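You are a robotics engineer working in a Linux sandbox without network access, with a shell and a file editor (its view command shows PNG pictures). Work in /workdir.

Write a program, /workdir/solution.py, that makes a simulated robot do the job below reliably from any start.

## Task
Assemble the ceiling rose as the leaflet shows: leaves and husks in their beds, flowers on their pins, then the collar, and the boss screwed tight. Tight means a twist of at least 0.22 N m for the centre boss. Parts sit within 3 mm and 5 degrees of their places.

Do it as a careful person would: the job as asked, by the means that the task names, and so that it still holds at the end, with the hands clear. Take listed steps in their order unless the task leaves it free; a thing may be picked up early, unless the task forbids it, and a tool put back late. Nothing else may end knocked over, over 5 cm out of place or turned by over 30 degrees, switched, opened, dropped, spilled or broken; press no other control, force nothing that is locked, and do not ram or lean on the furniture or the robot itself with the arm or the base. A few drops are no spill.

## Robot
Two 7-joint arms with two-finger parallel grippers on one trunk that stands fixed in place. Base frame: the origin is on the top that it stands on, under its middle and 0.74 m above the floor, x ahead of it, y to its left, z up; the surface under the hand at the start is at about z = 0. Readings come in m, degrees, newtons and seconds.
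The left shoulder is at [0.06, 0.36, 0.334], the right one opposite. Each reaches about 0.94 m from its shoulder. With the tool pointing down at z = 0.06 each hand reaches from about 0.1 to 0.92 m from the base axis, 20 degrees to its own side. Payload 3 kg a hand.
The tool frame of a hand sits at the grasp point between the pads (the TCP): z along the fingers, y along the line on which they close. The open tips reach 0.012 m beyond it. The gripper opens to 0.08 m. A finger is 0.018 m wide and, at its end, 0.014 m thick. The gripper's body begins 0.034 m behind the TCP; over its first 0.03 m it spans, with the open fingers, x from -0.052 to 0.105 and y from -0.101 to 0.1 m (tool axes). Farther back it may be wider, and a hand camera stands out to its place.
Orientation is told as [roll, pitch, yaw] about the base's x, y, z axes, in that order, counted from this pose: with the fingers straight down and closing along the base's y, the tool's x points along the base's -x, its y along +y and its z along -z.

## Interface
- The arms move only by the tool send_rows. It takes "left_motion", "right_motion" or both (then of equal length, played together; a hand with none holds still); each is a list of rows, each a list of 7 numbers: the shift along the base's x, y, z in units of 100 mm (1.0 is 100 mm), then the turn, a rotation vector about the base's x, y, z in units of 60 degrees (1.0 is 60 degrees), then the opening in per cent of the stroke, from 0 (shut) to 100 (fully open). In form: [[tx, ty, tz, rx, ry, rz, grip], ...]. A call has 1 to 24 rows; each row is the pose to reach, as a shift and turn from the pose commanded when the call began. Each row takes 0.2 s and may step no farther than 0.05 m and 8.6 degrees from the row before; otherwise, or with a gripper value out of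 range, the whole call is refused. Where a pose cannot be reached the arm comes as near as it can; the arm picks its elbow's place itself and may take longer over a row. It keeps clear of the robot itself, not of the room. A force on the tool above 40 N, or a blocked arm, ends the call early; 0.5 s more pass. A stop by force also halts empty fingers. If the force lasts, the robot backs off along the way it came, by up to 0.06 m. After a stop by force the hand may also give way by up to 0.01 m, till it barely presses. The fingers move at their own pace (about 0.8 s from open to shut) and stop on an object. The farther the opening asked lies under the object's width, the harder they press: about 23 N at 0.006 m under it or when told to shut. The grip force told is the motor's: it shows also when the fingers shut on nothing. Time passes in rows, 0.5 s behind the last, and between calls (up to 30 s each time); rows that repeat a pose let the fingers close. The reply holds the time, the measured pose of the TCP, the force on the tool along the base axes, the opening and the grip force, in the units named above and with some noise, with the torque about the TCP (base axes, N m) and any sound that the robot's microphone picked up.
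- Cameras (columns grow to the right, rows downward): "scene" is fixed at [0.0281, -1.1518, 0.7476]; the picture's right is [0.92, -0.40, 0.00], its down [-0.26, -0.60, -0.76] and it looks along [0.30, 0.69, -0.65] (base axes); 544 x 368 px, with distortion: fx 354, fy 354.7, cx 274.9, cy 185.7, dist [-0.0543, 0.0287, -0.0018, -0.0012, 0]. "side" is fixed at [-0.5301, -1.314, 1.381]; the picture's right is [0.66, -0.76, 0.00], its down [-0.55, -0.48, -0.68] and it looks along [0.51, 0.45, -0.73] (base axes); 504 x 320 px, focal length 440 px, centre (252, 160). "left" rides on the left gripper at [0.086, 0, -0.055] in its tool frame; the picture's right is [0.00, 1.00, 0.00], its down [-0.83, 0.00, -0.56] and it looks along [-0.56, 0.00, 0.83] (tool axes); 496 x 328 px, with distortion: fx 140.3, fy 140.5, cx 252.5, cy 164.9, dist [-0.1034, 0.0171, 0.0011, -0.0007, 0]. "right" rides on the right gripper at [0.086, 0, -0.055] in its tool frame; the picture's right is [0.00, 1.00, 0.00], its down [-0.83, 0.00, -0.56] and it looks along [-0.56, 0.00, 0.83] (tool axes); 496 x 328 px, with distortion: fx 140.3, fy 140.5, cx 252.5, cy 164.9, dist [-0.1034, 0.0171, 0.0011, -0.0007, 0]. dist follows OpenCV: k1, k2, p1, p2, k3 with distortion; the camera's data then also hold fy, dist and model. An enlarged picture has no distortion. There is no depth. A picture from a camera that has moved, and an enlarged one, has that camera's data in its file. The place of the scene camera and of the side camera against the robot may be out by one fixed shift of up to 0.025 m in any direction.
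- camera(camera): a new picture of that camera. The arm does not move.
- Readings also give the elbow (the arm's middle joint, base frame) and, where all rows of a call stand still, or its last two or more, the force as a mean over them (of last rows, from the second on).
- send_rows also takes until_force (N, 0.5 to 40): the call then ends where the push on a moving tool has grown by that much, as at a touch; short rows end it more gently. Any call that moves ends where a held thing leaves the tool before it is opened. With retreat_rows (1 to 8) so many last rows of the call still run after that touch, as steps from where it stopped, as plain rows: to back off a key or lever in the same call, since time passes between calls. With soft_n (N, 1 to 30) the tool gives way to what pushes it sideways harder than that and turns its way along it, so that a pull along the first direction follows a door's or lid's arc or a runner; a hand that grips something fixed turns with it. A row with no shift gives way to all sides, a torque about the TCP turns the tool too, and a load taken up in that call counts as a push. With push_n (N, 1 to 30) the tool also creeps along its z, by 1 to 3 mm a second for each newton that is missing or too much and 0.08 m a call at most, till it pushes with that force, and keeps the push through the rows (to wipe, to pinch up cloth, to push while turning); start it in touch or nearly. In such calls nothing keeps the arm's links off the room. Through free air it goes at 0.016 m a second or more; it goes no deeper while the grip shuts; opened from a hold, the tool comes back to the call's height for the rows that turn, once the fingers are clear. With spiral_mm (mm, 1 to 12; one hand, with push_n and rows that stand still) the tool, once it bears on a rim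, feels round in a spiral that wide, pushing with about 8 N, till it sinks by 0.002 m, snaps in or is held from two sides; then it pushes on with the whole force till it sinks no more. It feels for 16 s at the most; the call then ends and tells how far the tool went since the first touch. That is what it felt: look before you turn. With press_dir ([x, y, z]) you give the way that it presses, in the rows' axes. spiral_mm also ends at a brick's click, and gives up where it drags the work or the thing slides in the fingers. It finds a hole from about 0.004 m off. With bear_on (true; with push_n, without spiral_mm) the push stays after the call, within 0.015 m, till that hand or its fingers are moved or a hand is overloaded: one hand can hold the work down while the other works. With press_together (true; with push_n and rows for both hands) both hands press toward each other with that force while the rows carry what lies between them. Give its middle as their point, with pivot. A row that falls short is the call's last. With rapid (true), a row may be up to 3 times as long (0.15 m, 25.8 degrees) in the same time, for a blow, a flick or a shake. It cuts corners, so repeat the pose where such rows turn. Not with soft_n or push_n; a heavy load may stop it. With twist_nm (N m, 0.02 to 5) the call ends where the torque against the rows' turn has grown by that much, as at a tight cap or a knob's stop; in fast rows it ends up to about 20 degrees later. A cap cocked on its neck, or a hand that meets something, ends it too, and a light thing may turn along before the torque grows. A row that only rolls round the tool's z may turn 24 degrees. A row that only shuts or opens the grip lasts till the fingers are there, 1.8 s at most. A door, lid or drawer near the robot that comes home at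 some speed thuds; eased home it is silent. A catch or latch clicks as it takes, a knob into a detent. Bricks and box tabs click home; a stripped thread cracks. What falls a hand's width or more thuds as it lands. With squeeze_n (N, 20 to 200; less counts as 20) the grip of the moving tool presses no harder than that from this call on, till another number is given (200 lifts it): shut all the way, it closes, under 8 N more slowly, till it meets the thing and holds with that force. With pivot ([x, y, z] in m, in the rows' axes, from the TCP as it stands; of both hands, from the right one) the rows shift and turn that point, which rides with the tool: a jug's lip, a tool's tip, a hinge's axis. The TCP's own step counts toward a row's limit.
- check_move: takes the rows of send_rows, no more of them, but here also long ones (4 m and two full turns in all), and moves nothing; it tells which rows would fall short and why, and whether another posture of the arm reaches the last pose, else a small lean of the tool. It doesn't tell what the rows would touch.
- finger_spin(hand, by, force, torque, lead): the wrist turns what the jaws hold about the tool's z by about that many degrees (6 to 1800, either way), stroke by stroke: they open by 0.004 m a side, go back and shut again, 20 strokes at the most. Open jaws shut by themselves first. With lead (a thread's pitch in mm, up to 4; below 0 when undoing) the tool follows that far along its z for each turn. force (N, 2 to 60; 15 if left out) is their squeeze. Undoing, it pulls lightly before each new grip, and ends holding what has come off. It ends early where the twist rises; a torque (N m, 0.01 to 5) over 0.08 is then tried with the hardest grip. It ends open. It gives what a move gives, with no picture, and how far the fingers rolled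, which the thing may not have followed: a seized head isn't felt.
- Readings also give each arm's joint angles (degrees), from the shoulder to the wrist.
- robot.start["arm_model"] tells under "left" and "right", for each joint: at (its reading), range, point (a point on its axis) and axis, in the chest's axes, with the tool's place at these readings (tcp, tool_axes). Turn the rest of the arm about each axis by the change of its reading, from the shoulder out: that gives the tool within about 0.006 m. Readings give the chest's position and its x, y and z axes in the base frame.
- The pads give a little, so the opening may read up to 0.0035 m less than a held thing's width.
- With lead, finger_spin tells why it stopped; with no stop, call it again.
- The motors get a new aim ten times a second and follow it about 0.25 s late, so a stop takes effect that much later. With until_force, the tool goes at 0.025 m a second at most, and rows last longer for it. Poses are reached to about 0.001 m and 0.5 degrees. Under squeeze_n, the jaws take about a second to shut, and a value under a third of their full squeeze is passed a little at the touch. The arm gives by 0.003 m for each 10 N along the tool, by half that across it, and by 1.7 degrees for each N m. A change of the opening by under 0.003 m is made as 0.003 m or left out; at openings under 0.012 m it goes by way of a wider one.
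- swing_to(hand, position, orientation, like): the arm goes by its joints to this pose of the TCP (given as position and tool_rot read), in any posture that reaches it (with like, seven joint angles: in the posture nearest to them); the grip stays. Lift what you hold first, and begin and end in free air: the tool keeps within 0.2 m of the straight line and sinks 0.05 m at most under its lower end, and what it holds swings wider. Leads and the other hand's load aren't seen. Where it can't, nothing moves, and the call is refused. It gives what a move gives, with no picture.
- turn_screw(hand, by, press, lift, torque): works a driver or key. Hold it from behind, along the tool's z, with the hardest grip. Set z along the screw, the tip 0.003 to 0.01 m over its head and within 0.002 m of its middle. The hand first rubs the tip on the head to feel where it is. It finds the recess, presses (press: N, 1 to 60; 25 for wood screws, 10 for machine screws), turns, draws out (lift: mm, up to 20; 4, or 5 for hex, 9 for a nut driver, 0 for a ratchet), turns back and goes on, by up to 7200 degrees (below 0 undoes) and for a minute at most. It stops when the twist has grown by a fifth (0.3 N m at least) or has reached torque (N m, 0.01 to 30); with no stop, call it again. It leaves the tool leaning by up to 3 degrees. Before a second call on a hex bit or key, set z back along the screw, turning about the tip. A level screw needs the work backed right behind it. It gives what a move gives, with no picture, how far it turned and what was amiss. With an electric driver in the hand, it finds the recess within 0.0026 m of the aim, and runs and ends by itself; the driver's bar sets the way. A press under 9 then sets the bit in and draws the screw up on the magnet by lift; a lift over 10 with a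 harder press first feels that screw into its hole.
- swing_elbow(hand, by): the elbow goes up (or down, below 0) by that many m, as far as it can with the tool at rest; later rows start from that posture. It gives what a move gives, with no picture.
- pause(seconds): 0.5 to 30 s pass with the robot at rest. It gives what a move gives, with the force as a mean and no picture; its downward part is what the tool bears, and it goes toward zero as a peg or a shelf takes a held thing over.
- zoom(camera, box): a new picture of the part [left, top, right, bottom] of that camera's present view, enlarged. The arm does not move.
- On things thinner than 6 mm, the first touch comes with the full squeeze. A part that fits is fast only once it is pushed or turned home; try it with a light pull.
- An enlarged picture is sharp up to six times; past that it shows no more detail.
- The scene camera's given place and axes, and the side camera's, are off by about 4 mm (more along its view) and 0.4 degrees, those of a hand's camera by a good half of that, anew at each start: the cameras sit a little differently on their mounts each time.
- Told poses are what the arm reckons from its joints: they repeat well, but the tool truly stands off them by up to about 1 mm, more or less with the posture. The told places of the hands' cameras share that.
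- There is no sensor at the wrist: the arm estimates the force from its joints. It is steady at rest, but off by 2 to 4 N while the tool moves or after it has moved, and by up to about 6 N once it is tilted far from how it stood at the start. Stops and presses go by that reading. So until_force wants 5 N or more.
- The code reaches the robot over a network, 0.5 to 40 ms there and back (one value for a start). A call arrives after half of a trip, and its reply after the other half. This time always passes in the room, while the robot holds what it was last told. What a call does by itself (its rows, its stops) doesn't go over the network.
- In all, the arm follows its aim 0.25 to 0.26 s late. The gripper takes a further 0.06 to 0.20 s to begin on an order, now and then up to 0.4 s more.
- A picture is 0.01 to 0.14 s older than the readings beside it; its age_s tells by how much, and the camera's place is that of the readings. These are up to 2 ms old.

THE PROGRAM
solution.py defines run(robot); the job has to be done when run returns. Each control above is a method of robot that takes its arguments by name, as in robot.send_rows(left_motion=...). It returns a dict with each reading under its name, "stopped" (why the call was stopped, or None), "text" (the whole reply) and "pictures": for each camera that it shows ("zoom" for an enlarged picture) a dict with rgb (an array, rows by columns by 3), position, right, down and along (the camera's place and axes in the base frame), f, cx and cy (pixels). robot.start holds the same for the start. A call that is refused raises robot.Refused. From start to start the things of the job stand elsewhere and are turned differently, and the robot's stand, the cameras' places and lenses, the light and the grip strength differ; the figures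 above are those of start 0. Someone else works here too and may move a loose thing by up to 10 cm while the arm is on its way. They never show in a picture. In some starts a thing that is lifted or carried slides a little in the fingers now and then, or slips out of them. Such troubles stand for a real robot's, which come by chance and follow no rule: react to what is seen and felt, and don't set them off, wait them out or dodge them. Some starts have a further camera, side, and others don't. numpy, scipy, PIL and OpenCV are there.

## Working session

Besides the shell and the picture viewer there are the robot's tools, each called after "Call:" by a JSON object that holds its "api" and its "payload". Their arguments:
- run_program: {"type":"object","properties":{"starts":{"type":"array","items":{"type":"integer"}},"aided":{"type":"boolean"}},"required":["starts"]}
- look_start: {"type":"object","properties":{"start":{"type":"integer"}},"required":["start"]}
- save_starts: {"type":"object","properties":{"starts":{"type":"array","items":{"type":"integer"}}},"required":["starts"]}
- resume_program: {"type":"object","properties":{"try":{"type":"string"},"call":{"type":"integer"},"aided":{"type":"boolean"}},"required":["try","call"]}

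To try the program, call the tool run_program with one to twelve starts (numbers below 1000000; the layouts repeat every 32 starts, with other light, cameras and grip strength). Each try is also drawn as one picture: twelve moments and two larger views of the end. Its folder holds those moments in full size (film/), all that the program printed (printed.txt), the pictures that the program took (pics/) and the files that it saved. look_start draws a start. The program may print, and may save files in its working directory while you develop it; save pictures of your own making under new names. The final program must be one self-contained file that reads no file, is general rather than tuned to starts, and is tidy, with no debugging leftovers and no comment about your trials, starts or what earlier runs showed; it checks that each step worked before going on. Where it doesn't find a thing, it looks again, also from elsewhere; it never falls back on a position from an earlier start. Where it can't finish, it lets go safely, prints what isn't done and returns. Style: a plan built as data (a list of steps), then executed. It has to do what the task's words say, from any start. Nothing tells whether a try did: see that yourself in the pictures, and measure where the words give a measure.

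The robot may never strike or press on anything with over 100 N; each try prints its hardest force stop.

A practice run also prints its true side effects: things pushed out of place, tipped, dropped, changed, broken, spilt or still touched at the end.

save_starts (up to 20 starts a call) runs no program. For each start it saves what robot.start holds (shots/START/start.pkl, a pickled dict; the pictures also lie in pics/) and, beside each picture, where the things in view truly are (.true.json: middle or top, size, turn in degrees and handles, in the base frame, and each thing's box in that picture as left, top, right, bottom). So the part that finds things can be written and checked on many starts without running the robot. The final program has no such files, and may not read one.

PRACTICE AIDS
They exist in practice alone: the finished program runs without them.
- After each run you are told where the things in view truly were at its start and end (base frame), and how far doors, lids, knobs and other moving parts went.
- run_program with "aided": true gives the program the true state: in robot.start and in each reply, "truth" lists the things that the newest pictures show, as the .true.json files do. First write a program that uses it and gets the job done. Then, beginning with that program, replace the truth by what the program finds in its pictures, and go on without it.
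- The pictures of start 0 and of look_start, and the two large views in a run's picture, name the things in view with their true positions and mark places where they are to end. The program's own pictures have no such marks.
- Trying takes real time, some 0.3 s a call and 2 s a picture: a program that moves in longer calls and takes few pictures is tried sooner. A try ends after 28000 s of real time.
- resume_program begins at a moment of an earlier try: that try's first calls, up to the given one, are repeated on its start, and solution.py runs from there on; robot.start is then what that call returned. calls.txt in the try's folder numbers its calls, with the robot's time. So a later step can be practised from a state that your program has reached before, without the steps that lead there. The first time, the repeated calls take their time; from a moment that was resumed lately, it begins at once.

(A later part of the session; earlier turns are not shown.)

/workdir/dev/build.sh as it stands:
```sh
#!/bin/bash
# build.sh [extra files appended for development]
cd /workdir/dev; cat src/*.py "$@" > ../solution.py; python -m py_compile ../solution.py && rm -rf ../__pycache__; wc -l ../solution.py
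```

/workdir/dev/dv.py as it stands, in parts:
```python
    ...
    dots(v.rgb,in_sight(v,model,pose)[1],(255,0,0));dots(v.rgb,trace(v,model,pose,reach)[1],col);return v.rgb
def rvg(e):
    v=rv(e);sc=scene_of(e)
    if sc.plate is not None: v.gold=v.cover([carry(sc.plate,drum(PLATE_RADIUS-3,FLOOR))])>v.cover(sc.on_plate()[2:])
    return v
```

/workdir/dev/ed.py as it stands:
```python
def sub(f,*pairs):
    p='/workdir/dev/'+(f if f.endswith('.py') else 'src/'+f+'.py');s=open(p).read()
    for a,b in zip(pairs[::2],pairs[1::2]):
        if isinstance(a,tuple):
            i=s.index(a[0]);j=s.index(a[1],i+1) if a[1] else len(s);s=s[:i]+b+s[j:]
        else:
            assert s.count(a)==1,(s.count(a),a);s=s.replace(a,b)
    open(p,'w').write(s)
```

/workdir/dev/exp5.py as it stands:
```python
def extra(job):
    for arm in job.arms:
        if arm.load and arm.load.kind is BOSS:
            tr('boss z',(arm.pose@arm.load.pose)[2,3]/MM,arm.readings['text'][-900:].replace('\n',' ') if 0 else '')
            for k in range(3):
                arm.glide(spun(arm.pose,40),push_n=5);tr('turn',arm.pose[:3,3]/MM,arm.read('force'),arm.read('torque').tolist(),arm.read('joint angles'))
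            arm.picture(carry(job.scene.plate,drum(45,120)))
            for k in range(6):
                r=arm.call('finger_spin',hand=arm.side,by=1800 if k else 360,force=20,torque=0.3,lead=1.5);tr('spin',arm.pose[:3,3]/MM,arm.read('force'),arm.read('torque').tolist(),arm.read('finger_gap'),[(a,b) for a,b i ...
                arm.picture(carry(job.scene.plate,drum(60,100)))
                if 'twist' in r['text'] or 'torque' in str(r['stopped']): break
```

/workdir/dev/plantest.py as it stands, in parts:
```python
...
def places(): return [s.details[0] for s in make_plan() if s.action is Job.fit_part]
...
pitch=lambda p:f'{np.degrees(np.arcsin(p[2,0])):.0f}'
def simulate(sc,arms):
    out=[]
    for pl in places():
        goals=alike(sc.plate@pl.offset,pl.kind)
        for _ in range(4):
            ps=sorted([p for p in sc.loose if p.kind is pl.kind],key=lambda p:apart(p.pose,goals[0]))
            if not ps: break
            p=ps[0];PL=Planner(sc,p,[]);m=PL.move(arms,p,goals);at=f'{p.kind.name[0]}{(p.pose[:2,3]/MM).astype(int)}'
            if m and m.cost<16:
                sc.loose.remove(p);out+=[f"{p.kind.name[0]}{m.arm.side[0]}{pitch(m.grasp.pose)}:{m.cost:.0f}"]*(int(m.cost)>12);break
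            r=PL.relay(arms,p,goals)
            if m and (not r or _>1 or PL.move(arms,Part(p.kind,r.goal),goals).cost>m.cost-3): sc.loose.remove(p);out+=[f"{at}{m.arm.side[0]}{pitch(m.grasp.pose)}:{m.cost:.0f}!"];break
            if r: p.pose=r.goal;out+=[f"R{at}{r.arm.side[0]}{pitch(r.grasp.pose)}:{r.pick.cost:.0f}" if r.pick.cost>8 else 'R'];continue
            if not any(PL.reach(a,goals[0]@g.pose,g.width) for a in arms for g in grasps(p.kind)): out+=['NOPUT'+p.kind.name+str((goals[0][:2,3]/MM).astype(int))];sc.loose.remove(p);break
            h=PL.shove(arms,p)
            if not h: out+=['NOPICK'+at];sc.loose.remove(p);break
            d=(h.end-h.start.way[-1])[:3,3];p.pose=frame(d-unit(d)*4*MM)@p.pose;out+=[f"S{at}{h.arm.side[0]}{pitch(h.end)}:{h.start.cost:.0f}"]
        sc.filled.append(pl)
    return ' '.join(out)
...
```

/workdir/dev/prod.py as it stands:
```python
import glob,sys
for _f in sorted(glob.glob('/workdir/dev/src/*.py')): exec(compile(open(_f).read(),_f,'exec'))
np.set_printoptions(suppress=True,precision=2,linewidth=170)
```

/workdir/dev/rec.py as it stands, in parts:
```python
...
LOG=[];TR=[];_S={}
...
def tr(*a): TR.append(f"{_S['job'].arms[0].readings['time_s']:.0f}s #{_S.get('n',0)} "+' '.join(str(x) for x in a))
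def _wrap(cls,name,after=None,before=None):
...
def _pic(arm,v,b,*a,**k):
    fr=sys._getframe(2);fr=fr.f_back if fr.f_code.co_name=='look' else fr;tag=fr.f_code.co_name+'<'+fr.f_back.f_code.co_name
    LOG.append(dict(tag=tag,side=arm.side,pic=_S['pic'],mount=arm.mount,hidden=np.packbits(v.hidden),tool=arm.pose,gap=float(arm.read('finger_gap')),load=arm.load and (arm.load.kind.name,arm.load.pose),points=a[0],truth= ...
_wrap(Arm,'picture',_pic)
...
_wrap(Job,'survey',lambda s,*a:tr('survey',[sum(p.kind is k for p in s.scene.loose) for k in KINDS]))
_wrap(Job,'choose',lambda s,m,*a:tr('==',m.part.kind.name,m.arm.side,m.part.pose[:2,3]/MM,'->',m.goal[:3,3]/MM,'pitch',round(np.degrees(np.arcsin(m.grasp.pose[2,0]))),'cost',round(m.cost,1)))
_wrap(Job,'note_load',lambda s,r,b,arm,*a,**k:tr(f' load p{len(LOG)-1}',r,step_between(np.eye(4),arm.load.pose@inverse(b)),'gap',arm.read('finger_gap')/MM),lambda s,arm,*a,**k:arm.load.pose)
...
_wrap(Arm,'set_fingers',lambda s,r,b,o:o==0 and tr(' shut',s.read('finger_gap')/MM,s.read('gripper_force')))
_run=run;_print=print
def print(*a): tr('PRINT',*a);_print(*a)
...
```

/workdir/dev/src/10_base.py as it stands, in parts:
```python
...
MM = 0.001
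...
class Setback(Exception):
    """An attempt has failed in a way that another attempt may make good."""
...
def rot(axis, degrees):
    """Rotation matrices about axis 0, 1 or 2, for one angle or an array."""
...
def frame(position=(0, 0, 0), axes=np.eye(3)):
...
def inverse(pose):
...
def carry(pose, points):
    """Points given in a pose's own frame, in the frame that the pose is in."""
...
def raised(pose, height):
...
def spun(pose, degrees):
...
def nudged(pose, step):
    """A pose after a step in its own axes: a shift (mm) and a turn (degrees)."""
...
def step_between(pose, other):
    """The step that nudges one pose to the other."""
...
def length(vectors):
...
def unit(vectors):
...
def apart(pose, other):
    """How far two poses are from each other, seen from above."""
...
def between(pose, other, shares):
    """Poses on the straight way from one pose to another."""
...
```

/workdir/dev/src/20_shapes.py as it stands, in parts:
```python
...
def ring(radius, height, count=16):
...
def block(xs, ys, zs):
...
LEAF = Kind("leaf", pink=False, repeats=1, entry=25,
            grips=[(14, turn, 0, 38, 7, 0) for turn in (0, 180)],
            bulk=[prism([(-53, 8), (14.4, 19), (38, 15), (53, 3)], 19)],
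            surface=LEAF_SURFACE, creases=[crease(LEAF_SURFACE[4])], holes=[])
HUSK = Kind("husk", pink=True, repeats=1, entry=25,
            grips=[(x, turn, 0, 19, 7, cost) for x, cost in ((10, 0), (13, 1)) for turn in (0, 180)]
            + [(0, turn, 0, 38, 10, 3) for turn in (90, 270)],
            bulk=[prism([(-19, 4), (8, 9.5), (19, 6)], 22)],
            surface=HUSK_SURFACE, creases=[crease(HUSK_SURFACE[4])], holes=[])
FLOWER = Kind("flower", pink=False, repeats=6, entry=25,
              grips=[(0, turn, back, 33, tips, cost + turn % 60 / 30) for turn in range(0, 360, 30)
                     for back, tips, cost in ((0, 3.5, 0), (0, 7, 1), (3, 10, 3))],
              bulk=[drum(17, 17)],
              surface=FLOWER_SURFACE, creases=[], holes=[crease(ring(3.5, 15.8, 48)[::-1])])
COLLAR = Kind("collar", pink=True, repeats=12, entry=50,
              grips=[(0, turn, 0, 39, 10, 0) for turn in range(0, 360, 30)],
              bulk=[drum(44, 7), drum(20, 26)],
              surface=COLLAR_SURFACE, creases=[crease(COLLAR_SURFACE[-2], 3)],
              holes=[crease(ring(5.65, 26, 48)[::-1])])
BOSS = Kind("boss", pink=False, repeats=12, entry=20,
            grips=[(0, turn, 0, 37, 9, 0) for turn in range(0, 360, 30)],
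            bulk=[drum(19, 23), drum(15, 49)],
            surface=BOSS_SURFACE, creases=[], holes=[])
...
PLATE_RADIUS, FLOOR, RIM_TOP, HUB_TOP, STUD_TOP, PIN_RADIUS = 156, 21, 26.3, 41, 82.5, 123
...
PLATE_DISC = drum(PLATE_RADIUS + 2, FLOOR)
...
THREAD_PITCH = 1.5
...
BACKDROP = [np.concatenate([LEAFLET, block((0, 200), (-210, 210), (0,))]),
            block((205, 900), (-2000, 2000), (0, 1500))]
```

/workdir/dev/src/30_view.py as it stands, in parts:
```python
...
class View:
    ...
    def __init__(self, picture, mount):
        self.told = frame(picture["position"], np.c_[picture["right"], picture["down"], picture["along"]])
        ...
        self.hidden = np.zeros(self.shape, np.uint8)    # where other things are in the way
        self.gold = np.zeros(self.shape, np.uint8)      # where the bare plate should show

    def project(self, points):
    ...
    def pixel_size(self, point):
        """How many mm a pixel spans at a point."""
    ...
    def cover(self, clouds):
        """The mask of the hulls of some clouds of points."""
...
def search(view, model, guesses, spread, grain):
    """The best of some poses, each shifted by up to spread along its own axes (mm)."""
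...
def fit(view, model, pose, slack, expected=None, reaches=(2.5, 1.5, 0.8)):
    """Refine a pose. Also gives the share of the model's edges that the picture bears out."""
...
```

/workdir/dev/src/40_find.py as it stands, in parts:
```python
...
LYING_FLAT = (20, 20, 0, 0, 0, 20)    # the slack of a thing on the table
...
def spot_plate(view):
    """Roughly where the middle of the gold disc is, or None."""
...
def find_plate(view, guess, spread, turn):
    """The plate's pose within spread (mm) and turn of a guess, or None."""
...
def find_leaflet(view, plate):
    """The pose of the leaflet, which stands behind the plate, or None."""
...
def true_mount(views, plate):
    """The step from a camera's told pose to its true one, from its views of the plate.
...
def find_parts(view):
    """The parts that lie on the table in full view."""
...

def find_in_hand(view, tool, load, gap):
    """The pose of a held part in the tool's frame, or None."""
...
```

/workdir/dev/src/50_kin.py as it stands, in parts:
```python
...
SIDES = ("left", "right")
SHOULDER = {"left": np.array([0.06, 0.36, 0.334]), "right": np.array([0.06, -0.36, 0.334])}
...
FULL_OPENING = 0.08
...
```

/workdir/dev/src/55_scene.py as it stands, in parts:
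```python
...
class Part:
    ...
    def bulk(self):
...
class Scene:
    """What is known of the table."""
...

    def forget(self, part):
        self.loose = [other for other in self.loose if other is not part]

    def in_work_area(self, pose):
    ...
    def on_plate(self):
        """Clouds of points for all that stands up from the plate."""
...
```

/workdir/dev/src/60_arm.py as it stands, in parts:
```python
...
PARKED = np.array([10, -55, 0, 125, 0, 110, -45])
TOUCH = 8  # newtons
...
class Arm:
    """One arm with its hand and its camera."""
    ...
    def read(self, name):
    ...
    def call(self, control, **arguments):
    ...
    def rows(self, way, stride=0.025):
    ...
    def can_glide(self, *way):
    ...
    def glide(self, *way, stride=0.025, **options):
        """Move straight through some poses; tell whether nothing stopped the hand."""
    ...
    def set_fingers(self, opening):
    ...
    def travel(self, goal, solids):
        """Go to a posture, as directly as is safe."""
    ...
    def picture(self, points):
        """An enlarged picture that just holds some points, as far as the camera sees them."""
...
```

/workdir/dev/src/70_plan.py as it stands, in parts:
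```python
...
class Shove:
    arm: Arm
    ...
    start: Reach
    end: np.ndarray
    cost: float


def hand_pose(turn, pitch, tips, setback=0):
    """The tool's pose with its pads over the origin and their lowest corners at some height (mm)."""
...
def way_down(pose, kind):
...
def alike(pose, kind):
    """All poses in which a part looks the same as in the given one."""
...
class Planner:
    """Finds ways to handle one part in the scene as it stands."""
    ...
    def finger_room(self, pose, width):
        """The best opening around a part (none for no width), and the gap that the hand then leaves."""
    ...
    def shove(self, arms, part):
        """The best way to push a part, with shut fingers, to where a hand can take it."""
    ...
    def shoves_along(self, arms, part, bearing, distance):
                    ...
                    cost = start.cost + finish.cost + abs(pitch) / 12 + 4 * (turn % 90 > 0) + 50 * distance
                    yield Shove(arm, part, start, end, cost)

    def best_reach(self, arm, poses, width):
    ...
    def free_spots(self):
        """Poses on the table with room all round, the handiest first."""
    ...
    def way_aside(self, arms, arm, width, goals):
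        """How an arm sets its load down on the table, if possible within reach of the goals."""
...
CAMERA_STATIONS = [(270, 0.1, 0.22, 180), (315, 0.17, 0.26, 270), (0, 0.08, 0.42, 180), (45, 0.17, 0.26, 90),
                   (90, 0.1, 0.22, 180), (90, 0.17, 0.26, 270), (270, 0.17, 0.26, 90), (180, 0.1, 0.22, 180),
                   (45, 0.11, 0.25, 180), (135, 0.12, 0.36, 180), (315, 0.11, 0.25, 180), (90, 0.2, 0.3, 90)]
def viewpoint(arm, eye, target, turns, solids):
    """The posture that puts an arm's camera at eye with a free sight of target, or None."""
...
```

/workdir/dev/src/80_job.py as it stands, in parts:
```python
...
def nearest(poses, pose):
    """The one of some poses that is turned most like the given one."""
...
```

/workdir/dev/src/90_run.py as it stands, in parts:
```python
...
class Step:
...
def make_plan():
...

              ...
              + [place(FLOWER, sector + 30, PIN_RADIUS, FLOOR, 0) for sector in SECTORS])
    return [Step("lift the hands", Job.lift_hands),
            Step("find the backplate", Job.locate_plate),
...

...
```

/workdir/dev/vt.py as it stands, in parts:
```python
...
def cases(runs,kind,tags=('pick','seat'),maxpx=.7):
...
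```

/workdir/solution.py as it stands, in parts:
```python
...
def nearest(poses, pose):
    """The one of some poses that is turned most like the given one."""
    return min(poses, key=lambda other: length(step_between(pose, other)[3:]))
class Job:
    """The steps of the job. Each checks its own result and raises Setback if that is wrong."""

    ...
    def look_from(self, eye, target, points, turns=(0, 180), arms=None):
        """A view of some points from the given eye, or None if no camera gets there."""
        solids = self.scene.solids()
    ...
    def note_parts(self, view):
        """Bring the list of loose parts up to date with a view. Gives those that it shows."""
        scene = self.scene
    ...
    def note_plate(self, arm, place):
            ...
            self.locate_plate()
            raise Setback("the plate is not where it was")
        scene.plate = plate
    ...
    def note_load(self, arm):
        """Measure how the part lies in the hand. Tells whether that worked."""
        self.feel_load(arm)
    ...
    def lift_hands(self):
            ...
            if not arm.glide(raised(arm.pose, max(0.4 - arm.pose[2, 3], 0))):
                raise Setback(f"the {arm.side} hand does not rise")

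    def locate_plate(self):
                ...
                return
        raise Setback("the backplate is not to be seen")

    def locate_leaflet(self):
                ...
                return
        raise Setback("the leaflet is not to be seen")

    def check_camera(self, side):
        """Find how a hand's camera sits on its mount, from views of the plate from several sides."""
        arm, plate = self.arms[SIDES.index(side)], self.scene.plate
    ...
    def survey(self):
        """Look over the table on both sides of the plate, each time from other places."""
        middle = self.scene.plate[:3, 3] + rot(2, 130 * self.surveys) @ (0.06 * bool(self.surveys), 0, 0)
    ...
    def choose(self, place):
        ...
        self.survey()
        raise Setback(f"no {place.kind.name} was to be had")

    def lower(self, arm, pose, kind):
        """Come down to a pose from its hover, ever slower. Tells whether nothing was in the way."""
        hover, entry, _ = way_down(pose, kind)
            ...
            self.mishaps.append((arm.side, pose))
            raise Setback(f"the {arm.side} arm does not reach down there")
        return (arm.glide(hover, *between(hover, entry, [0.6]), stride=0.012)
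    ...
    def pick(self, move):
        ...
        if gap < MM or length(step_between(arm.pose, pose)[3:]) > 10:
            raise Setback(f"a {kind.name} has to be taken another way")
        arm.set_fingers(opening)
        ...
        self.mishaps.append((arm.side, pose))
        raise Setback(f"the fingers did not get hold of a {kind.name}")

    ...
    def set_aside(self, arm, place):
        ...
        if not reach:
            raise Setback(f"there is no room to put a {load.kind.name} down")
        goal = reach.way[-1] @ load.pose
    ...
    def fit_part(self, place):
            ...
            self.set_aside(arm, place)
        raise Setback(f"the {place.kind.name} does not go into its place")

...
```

```bash
cd /workdir/dev; export OMP_NUM_THREADS=1
python - <<'E'
from ed import sub
sub('30_view',"        self.gold = np.zeros(self.shape, np.uint8)      # where the bare plate should show\n","")
sub('40_find','def find_in_hand(','''def find_again(view, part):
    """The pose of a part that lies about where it is expected, either way round, or None."""
    model = partial(part_edges, part.kind)
    turns = (-6, 0, 6, 174, 180, 186) if part.kind.repeats == 1 else np.arange(-3, 3) * 60 / part.kind.repeats
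    guess = search(view, model, [spun(part.pose, turn) for turn in turns], (6, 6, 0), 1.2)
    pose, share = fit(view, model, guess, LYING_FLAT)
    return pose, share


def find_in_hand(''')
E
sed -i 's/^def rvg(e):/rvg=rv\ndef _rvg(e):/' dv.py
cat > t3.py <<'E'
from vt import *
rng=np.random.default_rng(0)
runs=['008_start0','008_start8','009_start27','010_start27','011_start27','012_start27']
for kind in (LEAF,HUSK,FLOWER):
    C=cases(runs,kind);C=[C[i] for i in rng.permutation(len(C))[:60]];S=[];F=[];E=[]
    for n,v,T in C:
        g=nudged(T,np.r_[rng.uniform(-4,4,2),0,0,0,rng.uniform(-5,5)])
        p,s=find_again(v,Part(kind,g));S.append(s);e=step_between(T,nearest(alike(p,kind),T));E.append(e[[0,1,5]])
        if abs(e).max()>2.5: print('  ',n,e,round(s,2),round(v.pixel_size(T[:3,3]),2),T[2,3])
        a=rng.uniform(0,360);g=nudged(T,np.r_[rot(2,a)[:,0]*rng.uniform(12,50),0,0,rng.uniform(-15,15)])
        p,s=find_again(v,Part(kind,g))
        if apart(p,T)>3*MM: F.append(s)
    print(kind.name,len(C),'true',np.sort(S)[:8],'false',np.sort(F)[-8:],'err',np.std(E,0))
E
python t3.py
```

```text
Traceback (most recent call last):
  File "/workdir/dev/t3.py", line 5, in <module>
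    C=cases(runs,kind);C=[C[i] for i in rng.permutation(len(C))[:60]];S=[];F=[];E=[]
  File "/workdir/dev/vt.py", line 9, in cases
    if not any(t in e['tag'] for t in tags) or e['load'] or not e['truth']: continue
           ~~~^^^^^^^^^^^^^^^^^^^^^^^^^^^^^
  File "/workdir/dev/vt.py", line 9, in <genexpr>
    if not any(t in e['tag'] for t in tags) or e['load'] or not e['truth']: continue
                    ~^^^^^^^
TypeError: tuple indices must be integers or slices, not str
```

```bash
cd /workdir/dev; export OMP_NUM_THREADS=1; sed -i "s/^runs=.*/runs=sys.argv[1:]/" t3.py; python t3.py 009_start27 010_start27 011_start27 012_start27
```

```text
leaf 10 true [0.92 0.95 0.96 0.96 0.96 0.98 0.98 0.99] false [0.13 0.13 0.14 0.16 0.18 0.21 0.22 0.23] err [0.32 0.38 0.22]
husk 18 true [0.87 0.92 0.93 0.94 0.94 0.94 0.94 0.94] false [0.2  0.24 0.24 0.3  0.33 0.47 0.52 0.61] err [0.58 0.6  0.23]
flower 33 true [0.87 0.87 0.88 0.88 0.88 0.89 0.89 0.9 ] false [0.24 0.25 0.25 0.26 0.27 0.34 0.35 0.38] err [0.55 0.55 0.43]
```

```bash
cd /workdir/dev; export OMP_NUM_THREADS=1
python - <<'E'
from ed import sub
sub('40_find',"    return pose, share\n\n\ndef find_in_hand","    return pose if share > 0.65 else None\n\n\ndef find_in_hand")
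sub('10_base','''# ------------------------------------------------------------------ geometry''','''class Dropped(Exception):
    """A part has slipped out of the fingers."""

    def __init__(self, part):
        super().__init__(f"a {part.kind.name} has slipped out of the fingers")
        self.part = part


# ------------------------------------------------------------------ geometry''')
sub('60_arm','''        self.readings.update(reply)
        return reply
''','''        self.readings.update(reply)
        if self.load and (self.read("finger_gap") < 6 * MM or "left the tool" in str(reply["stopped"])):
            part, self.load = self.held(), None
            raise Dropped(part)
        return reply

    def held(self):
        """The load where it is now."""
        return Part(self.load.kind, self.pose @ self.load.pose)
''','''            poses += between(poses[-1], pose, np.arange(1, count + 1) / count)
''','''            poses += between(poses[-1], pose, np.arange(1, count + 1) / count)
        if len(poses) > 24 and stride < 0.04:
            return self.rows(way, stride * 1.2)
''')
sub('70_plan','HOVER = 0.105\n','HOVER = 0.105\nEASY = 14    # the cost up to which a move is made without a search for a better one\n',
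('    def relay(self','    def way_aside'),'''    def relay(self, arms, part, goals):
        """A move to a spot on the table from which the part can be brought to one of the goals."""
        found = []
        for poses in self.free_spots():
            while poses and not (found and found[-1].cost < EASY):
                move = self.move(arms, part, poses)
                if not move:
                    break
                onward = self.move(arms, Part(self.kind, move.goal), goals)
                if onward:
                    move.cost = max(move.cost, onward.cost)
                    found.append(move)
                poses = [pose for pose in poses if pose is not move.goal]
            if found:
                return min(found, key=lambda move: move.cost)
        return None

''')
E
cat > src/80_job.py <<'E'
# ------------------------------------------------------------------- the work

def nearest(poses, pose):
    """The one of some poses that is turned most like the given one."""
    return min(poses, key=lambda other: length(step_between(pose, other)[3:]))


class Job:
    """The steps of the job. Each checks its own result and raises Setback if that is wrong."""

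    def __init__(self, robot):
        readings = dict(robot.start)
        self.arms = [Arm(robot, side, readings) for side in SIDES]
        self.scene = Scene()
        self.mishaps = []    # arms and tool poses that have gone wrong
        self.surveys = 0

    # Moving and looking

    def go(self, arm, joints):
        solids = self.scene.solids()
        for other in self.arms:
            if other is not arm and abs(other.read("joint angles") - PARKED).max() > 10:
                other.travel(PARKED, solids)
        arm.travel(joints, solids)

    def hover(self, arm, reach):
        try:
            self.go(arm, reach.joints)
        except Setback:
            self.mishaps.append((arm.side, reach.way[-1]))
            raise
        arm.opening = 0 if arm.load else FULL_OPENING
        arm.glide(reach.way[0])

    def look_from(self, eye, target, points, turns=(0, 180), arms=None):
        """A view of some points from the given eye, or None if no camera gets there."""
        solids = self.scene.solids()
        for arm in arms or sorted(self.arms, key=lambda arm: length(SHOULDER[arm.side] - eye)):
            joints = viewpoint(arm, np.array(eye), target, turns, solids)
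            if joints is not None:
                try:
                    self.go(arm, joints)
                except Setback:
                    continue
                arm.set_fingers(0 if arm.load else FULL_OPENING)
                return arm.picture(points)
        return None

    def note_parts(self, view):
        """Bring the list of loose parts up to date with a view."""
        scene, hidden = self.scene, view.hidden
        view.hidden = hidden | view.cover([carry(scene.plate, PLATE_DISC), carry(scene.leaflet, BACKDROP[0])])
        for part in find_parts(view):
            if scene.in_work_area(part.pose):
                scene.add(part)
        view.hidden = hidden

    def note_part(self, arm, part):
        """The part as the hand that hovers over it sees it."""
        spot = part.pose[:3, 3]
        view = arm.picture(ring(100, 0) + spot)
        self.scene.forget(part)
        self.note_parts(view)
        pose = find_again(view, part)
        if pose is None:
            self.look_around(spot)
            raise Setback(f"a {part.kind.name} is not where it was")
        return self.scene.add(Part(part.kind, pose))

    def note_plate(self, view, *others):
        """Measure the plate anew, in a view in which some other parts hide some of it."""
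        scene, hidden = self.scene, view.hidden
        view.hidden = hidden | view.cover(scene.on_plate() + [points for part in others for points in part.bulk()])
        plate = find_plate(view, scene.plate, 3, 1)
        view.hidden = hidden
        if plate is None:
            self.locate_plate()
            raise Setback("the plate is not where it was")
        scene.plate = plate

    def note_load(self, arm):
        """Measure how the part lies in the hand. Tells whether that worked."""
        view = arm.picture(carry(arm.held().pose, np.concatenate(arm.load.kind.bulk) * 1.2))
        pose = find_in_hand(view, arm.pose, arm.load, arm.read("finger_gap"))
        if pose is not None:
            arm.load.pose = pose
        return pose is not None

    # Taking stock

    def lift_hands(self):
        for arm in self.arms:
            if not arm.glide(raised(arm.pose, max(0.4 - arm.pose[2, 3], 0))):
                raise Setback(f"the {arm.side} hand does not rise")

    def locate_plate(self):
        for y in (-0.15, 0.25, -0.5):
            view = self.look_from((0.33, y, 0.5), (0.33, y, 0), block((100, 560), (-520, 520), (0,)) + (0, y, 0))
            middle = spot_plate(view) if view else None
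            if middle is None:
                continue
            view = self.look_from(middle + (0, -np.copysign(0.15, middle[1]), 0.36), middle,
                                  ring(170, FLOOR) + middle, turns=range(0, 360, 90))
            axes = np.eye(3) if self.scene.plate is None else self.scene.plate[:3, :3]
            plate = find_plate(view, frame(middle, axes), 12, 30) if view else None
            if plate is not None:
                self.scene.plate = plate
                return
        raise Setback("the backplate is not to be seen")

    def locate_leaflet(self):
        middle = self.scene.plate[:3, 3]
        for y in (0, 0.1, -0.1):
            view = self.look_from(middle + (0.1, y, 0.48), middle + (0.2, 0, 0),
                                  block((100, 350), (-300, 300), (0, 100)) + middle)
            self.scene.leaflet = find_leaflet(view, self.scene.plate) if view else None
            if self.scene.leaflet is not None:
                return
        raise Setback("the leaflet is not to be seen")

    def check_camera(self, side):
        """Find how a hand's camera sits on its mount, from views of the plate from several sides."""
        arm, plate = self.arms[SIDES.index(side)], self.scene.plate
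        views = []
        for bearing, distance, height, turn in CAMERA_STATIONS:
            eye = plate[:3, 3] + rot(2, bearing) @ (distance, 0, height)
            target = plate[:3, 3] if turn == 180 else eye * (1, 1, 0)
            view = self.look_from(eye, target, carry(plate, ring(145, FLOOR)), [bearing + turn], [arm])
            if view:
                view.hidden |= view.cover(self.scene.on_plate())
                views.append(view)
            if len(views) == 6:
                break
        arm.mount, self.scene.plate = true_mount(views, plate)

    def survey(self):
        """Look over the table on both sides of the plate, each time from other places."""
        middle = self.scene.plate[:3, 3] + rot(2, 130 * self.surveys) @ (0.06 * bool(self.surveys), 0, 0)
        self.surveys += 1
        for row, y in enumerate((-0.45, -0.15, 0.15, 0.45)):
            for eye, x in ((-0.05, -0.15), (0.1, 0.18))[::(-1) ** row]:
                self.look_over(middle + (x, y, 0), middle + (eye, y, 0.5))

    def look_over(self, spot, eye):
        view = self.look_from(eye, spot, block((-240, 240), (-250, 250), (0,)) + spot)
        if view:
            self.note_parts(view)

    def look_around(self, spot):
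        self.look_over(spot * (1, 1, 0), (np.clip(spot[0], 0.28, 0.45), spot[1], 0.45))

    # Handling the parts

    def choose(self, place):
        """The next thing to do toward filling a place: a Move there or to a better spot, or a Shove."""
        scene, goals = self.scene, alike(self.scene.plate @ place.offset, place.kind)
        parts = sorted((part for part in scene.loose if part.kind is place.kind),
                       key=lambda part: apart(part.pose, goals[0]))
        planners, found = [(part, Planner(scene, part, self.mishaps)) for part in parts], []
        for part, planner in planners:
            found += filter(None, [planner.move(self.arms, part, goals)])
            if found and found[-1].cost < EASY:
                return found[-1]
        best = min(found, key=lambda move: move.cost, default=None)
        for part, planner in planners:
            relay = planner.relay(self.arms, part, goals)
            if relay:
                return best if best and best.cost < relay.cost + 4 else relay
        for part, planner in planners:
            best = best or planner.shove(self.arms, part)
        if not best:
            self.survey()
            raise Setback(f"no {place.kind.name} was to be had")
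        return best

    def lower(self, arm, pose, kind):
        """Come down to a pose from its hover, ever slower. Tells whether nothing was in the way."""
        hover, entry, _ = way_down(pose, kind)
        if not arm.can_glide(hover, entry, pose):
            self.mishaps.append((arm.side, pose))
            raise Setback(f"the {arm.side} arm does not reach down there")
        return (arm.glide(hover, *between(hover, entry, [0.6]), stride=0.012)
                and arm.glide(entry, stride=0.005, until_force=TOUCH)
                and arm.glide(pose, stride=0.0025, until_force=TOUCH))

    def rise(self, arm, kind):
        arm.glide(*way_down(arm.pose, kind)[1::-1], stride=0.012)

    def push(self, shove):
        arm = shove.arm
        self.hover(arm, shove.start)
        part = self.note_part(arm, shove.part)
        start = frame(part.pose[:3, 3] - shove.part.pose[:3, 3]) @ shove.start.way[-1]
        arm.set_fingers(0)
        if self.lower(arm, start, part.kind):
            arm.glide(frame(shove.shift) @ start, stride=0.004, until_force=TOUCH)
            arm.glide(frame(-unit(shove.shift) * 4 * MM) @ arm.pose)
            part.pose = frame(arm.pose[:3, 3] - start[:3, 3]) @ part.pose
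        self.mishaps.append((arm.side, start))
        self.rise(arm, part.kind)
        arm.set_fingers(FULL_OPENING)
        self.note_part(arm, part)

    def pick(self, move):
        arm, grasp, kind = move.arm, move.grasp, move.part.kind
        self.hover(arm, move.pick)
        part = self.note_part(arm, move.part)
        pose = nearest([pose @ grasp.pose for pose in alike(part.pose, kind)], arm.pose)
        opening, gap = Planner(self.scene, part, self.mishaps).finger_room(pose, grasp.width)
        if gap < MM or length(step_between(arm.pose, pose)[3:]) > 16:
            raise Setback(f"a {kind.name} has to be taken another way")
        arm.set_fingers(opening)
        if self.lower(arm, pose, kind):
            arm.set_fingers(0)
            if abs(arm.read("finger_gap") - grasp.width) < 6 * MM:
                arm.load = Part(kind, inverse(arm.pose) @ pose @ inverse(grasp.pose))
                self.scene.forget(part)
                self.rise(arm, kind)
                return
        arm.set_fingers(opening)
        self.rise(arm, kind)
        self.mishaps.append((arm.side, pose))
        raise Setback(f"the fingers did not get hold of a {kind.name}")

    def let_go(self, arm, opening):
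        """Release the load and rise from it. Gives the part as it should now lie."""
        part, arm.load = self.scene.add(arm.held()), None
        arm.set_fingers(min(opening, arm.read("finger_gap") + 9 * MM))
        self.rise(arm, part.kind)
        arm.set_fingers(FULL_OPENING)
        return part

    def misfit(self, part, place):
        """The step from its place to a part."""
        return step_between(nearest(alike(self.scene.plate @ place.offset, place.kind), part.pose), part.pose)

    def insert(self, arm, place):
        """Lower the load from the hover into its place. Tells whether it has gone in."""
        kind = place.kind
        goal = nearest(alike(self.scene.plate @ place.offset, kind), arm.held().pose)
        self.lower(arm, raised(goal, -0.3 * MM) @ inverse(arm.load.pose), kind)
        if kind.repeats > 1 and 4 < self.misfit(arm.held(), place)[2] < kind.entry:
            arm.glide(push_n=TOUCH, spiral_mm=3, press_dir=[0, 0, -1])
        self.note_load(arm)
        misfit = self.misfit(arm.held(), place)
        if misfit[2] > 2.5:
            return False
        if abs(misfit[5]) > 1.2 and kind in (FLOWER, COLLAR):
            arm.glide(spun(arm.held().pose, -misfit[5]) @ inverse(arm.load.pose), until_force=TOUCH)
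        return True

    def seat(self, arm, place):
        """Bring the load to its place and let go there; or keep it, if it does not go in."""
        for _ in range(3):
            goals = alike(self.scene.plate @ place.offset, place.kind)
            reach = Planner(self.scene, arm.load, self.mishaps).best_reach(
                arm, [goal @ inverse(arm.load.pose) for goal in goals], arm.read("finger_gap") + MM)
            if not reach:
                return
            self.hover(arm, reach)
            self.note_plate(arm.picture(carry(goals[0], ring(85, 0))), arm.held())
            if not self.note_load(arm):
                return
            if self.insert(arm, place):
                part = self.let_go(arm, reach.opening)
                self.scene.forget(part)
                self.check_place(arm.picture(carry(goals[0], ring(85, 0))), place)
                return
            self.rise(arm, place.kind)
        self.mishaps.append((arm.side, reach.way[-1]))

    def check_place(self, view, place):
        """Count a place as filled if the view shows its part well seated."""
        scene, part = self.scene, Part(place.kind, self.scene.plate @ place.offset)
        scene.filled = [other for other in scene.filled if other is not place]
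        self.note_plate(view, part)
        part.pose = find_again(view, part)
        if part.pose is None:
            raise Setback(f"the {place.kind.name} is not to be seen in its place")
        misfit = self.misfit(part, place)
        if length(misfit[:2]) > 2.5 or (abs(misfit[5]) > 3.5 and place.kind is not BOSS):
            scene.add(part)
            raise Setback(f"the {place.kind.name} does not sit right")
        scene.filled.append(place)

    def set_aside(self, arm, goals=()):
        """Put the load on a free spot of the table, if possible one from which it can reach a goal."""
        load = arm.load
        reach = Planner(self.scene, load, self.mishaps).way_aside(self.arms, arm, arm.read("finger_gap") + MM, goals)
        if not reach:
            raise Setback(f"there is no room to put a {load.kind.name} down")
        goal = reach.way[-1] @ load.pose
        self.hover(arm, reach)
        self.note_load(arm)
        self.lower(arm, goal @ inverse(load.pose), load.kind)
        self.let_go(arm, reach.opening).pose = goal

    def fit_part(self, place):
        for _ in range(4):
            arm, relay = next((arm for arm in self.arms if arm.load), None), False
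            if not arm:
                move = self.choose(place)
                if isinstance(move, Shove):
                    self.push(move)
                    continue
                self.pick(move)
                arm, relay = move.arm, move.goal[2, 3] < MM
            if not relay:
                self.seat(arm, place)
            if place in self.scene.filled:
                return
            self.set_aside(arm, alike(self.scene.plate @ place.offset, place.kind))
        raise Setback(f"the {place.kind.name} does not go into its place")

    def screw_boss(self, place):
        scene = self.scene
        scene.filled = [other for other in scene.filled if other is not place]
        boss = Part(BOSS, scene.plate @ place.offset)
        planner = Planner(scene, boss, self.mishaps)
        grips = [pose @ hand_pose(0, 0, 9) for pose in alike(boss.pose, BOSS)]
        reaches = [(planner.best_reach(arm, grips, 37 * MM), arm) for arm in self.arms]
        reach, arm = min(((reach, arm) for reach, arm in reaches if reach), key=lambda entry: entry[0].cost)
        scene.filled.append(place)
        self.hover(arm, reach)
        arm.set_fingers(reach.opening)
        if not self.lower(arm, reach.way[-1], BOSS):
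            self.rise(arm, BOSS)
            raise Setback("the hand does not get round the boss")
        for _ in range(5):
            reply = arm.call("finger_spin", hand=arm.side, by=1800, force=20, torque=0.35, lead=THREAD_PITCH)
            if reply["stopped"]:
                break
        self.rise(arm, BOSS)
        arm.set_fingers(FULL_OPENING)
        arm.picture(carry(boss.pose, ring(85, 0)))

    def clear_hands(self):
        for arm in self.arms:
            if arm.load:
                self.set_aside(arm)
        self.go(self.arms[0], PARKED)


E
python - <<'E'
from ed import sub
sub('70_plan','''    end: np.ndarray
''','''    shift: np.ndarray
''','yield Shove(arm, part, start, end, cost)','yield Shove(arm, part, start, (end - pose)[:3, 3], cost)')
sub('55_scene','''    def forget(self, part):''','''    def add(self, part):
        """Take a loose part into the list, instead of any that was thought to lie there."""
        self.loose = [other for other in self.loose if apart(other.pose, part.pose) > 15 * MM] + [part]
        return part

    def forget(self, part):''')
sub('90_run',('    return [Step("lift',None),'''    boss = place(BOSS, 0, 0, STUD_TOP - 7, 0)
    return [Step("lift the hands", Job.lift_hands),
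            Step("find the backplate", Job.locate_plate),
            Step("find the leaflet", Job.locate_leaflet),
            *[Step(f"check the {side} camera", Job.check_camera, (side,)) for side in SIDES],
            Step("find the parts", Job.survey),
            *[Step(f"fit {place.kind.name} {count % 6 + 1}", Job.fit_part, (place,), tries=8)
              for count, place in enumerate(places)],
            Step("fit the collar", Job.fit_part, (place(COLLAR, 0, 0, HUB_TOP, 0),), tries=8),
            Step("set the boss on the stud", Job.fit_part, (boss,), tries=8),
            Step("screw the boss tight", Job.screw_boss, (boss,))]


def carry_out(job, step):
    lost = None
    for _ in range(step.tries):
        try:
            if lost:
                job.look_around(lost.pose[:3, 3])
                lost = None
            step.action(job, *step.details)
            return True
        except (Setback, Dropped) as setback:
            print(f"{step.title}: {setback}")
            lost = getattr(setback, "part", None)
    return False


def run(robot):
    job, plan = Job(robot), make_plan()
    while plan and carry_out(job, plan[0]):
        plan.pop(0)
    carry_out(job, Step("clear the hands", Job.clear_hands))
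    if plan:
        print("Not done: " + "; ".join(step.title for step in plan))
''')
sub('rec.py',"'->',m.goal[:3,3]/MM,'pitch',round(np.degrees(np.arcsin(m.grasp.pose[2,0]))),'cost'","*(('SHOVE',m.shift/MM) if isinstance(m,Shove) else ('->',m.goal[:3,3]/MM,'pitch',round(np.degrees(np.arcsin(m.grasp.pose[2,0]))))),'cost'",
"_run=run;","""_wrap(Job,'misfit',lambda s,r,*a:sys._getframe(2).f_code.co_name=='check_place' and tr(f' SEATED {a[1].kind.name} p{len(LOG)-1}',r[[0,1,5]]))
_wrap(Job,'note_part',lambda s,r,b,arm,p:tr(f' part p{len(LOG)-1}',step_between(p.pose,r.pose)[[0,1,5]]))
_run=run;""","fr=fr.f_back if fr.f_code.co_name=='look' else fr;","")
sub('plantest.py',"d=(h.end-h.start.way[-1])[:3,3];","d=h.shift;","pitch(h.end)","pitch(h.start.way[-1])")
E
cat > exp8.py <<'E'
def _run(robot):
    job=Job(robot)
    for st in make_plan()[:6]: carry_out(job,st)
E
./build.sh rec.py exp8.py
```

```text
1641 ../solution.py
```

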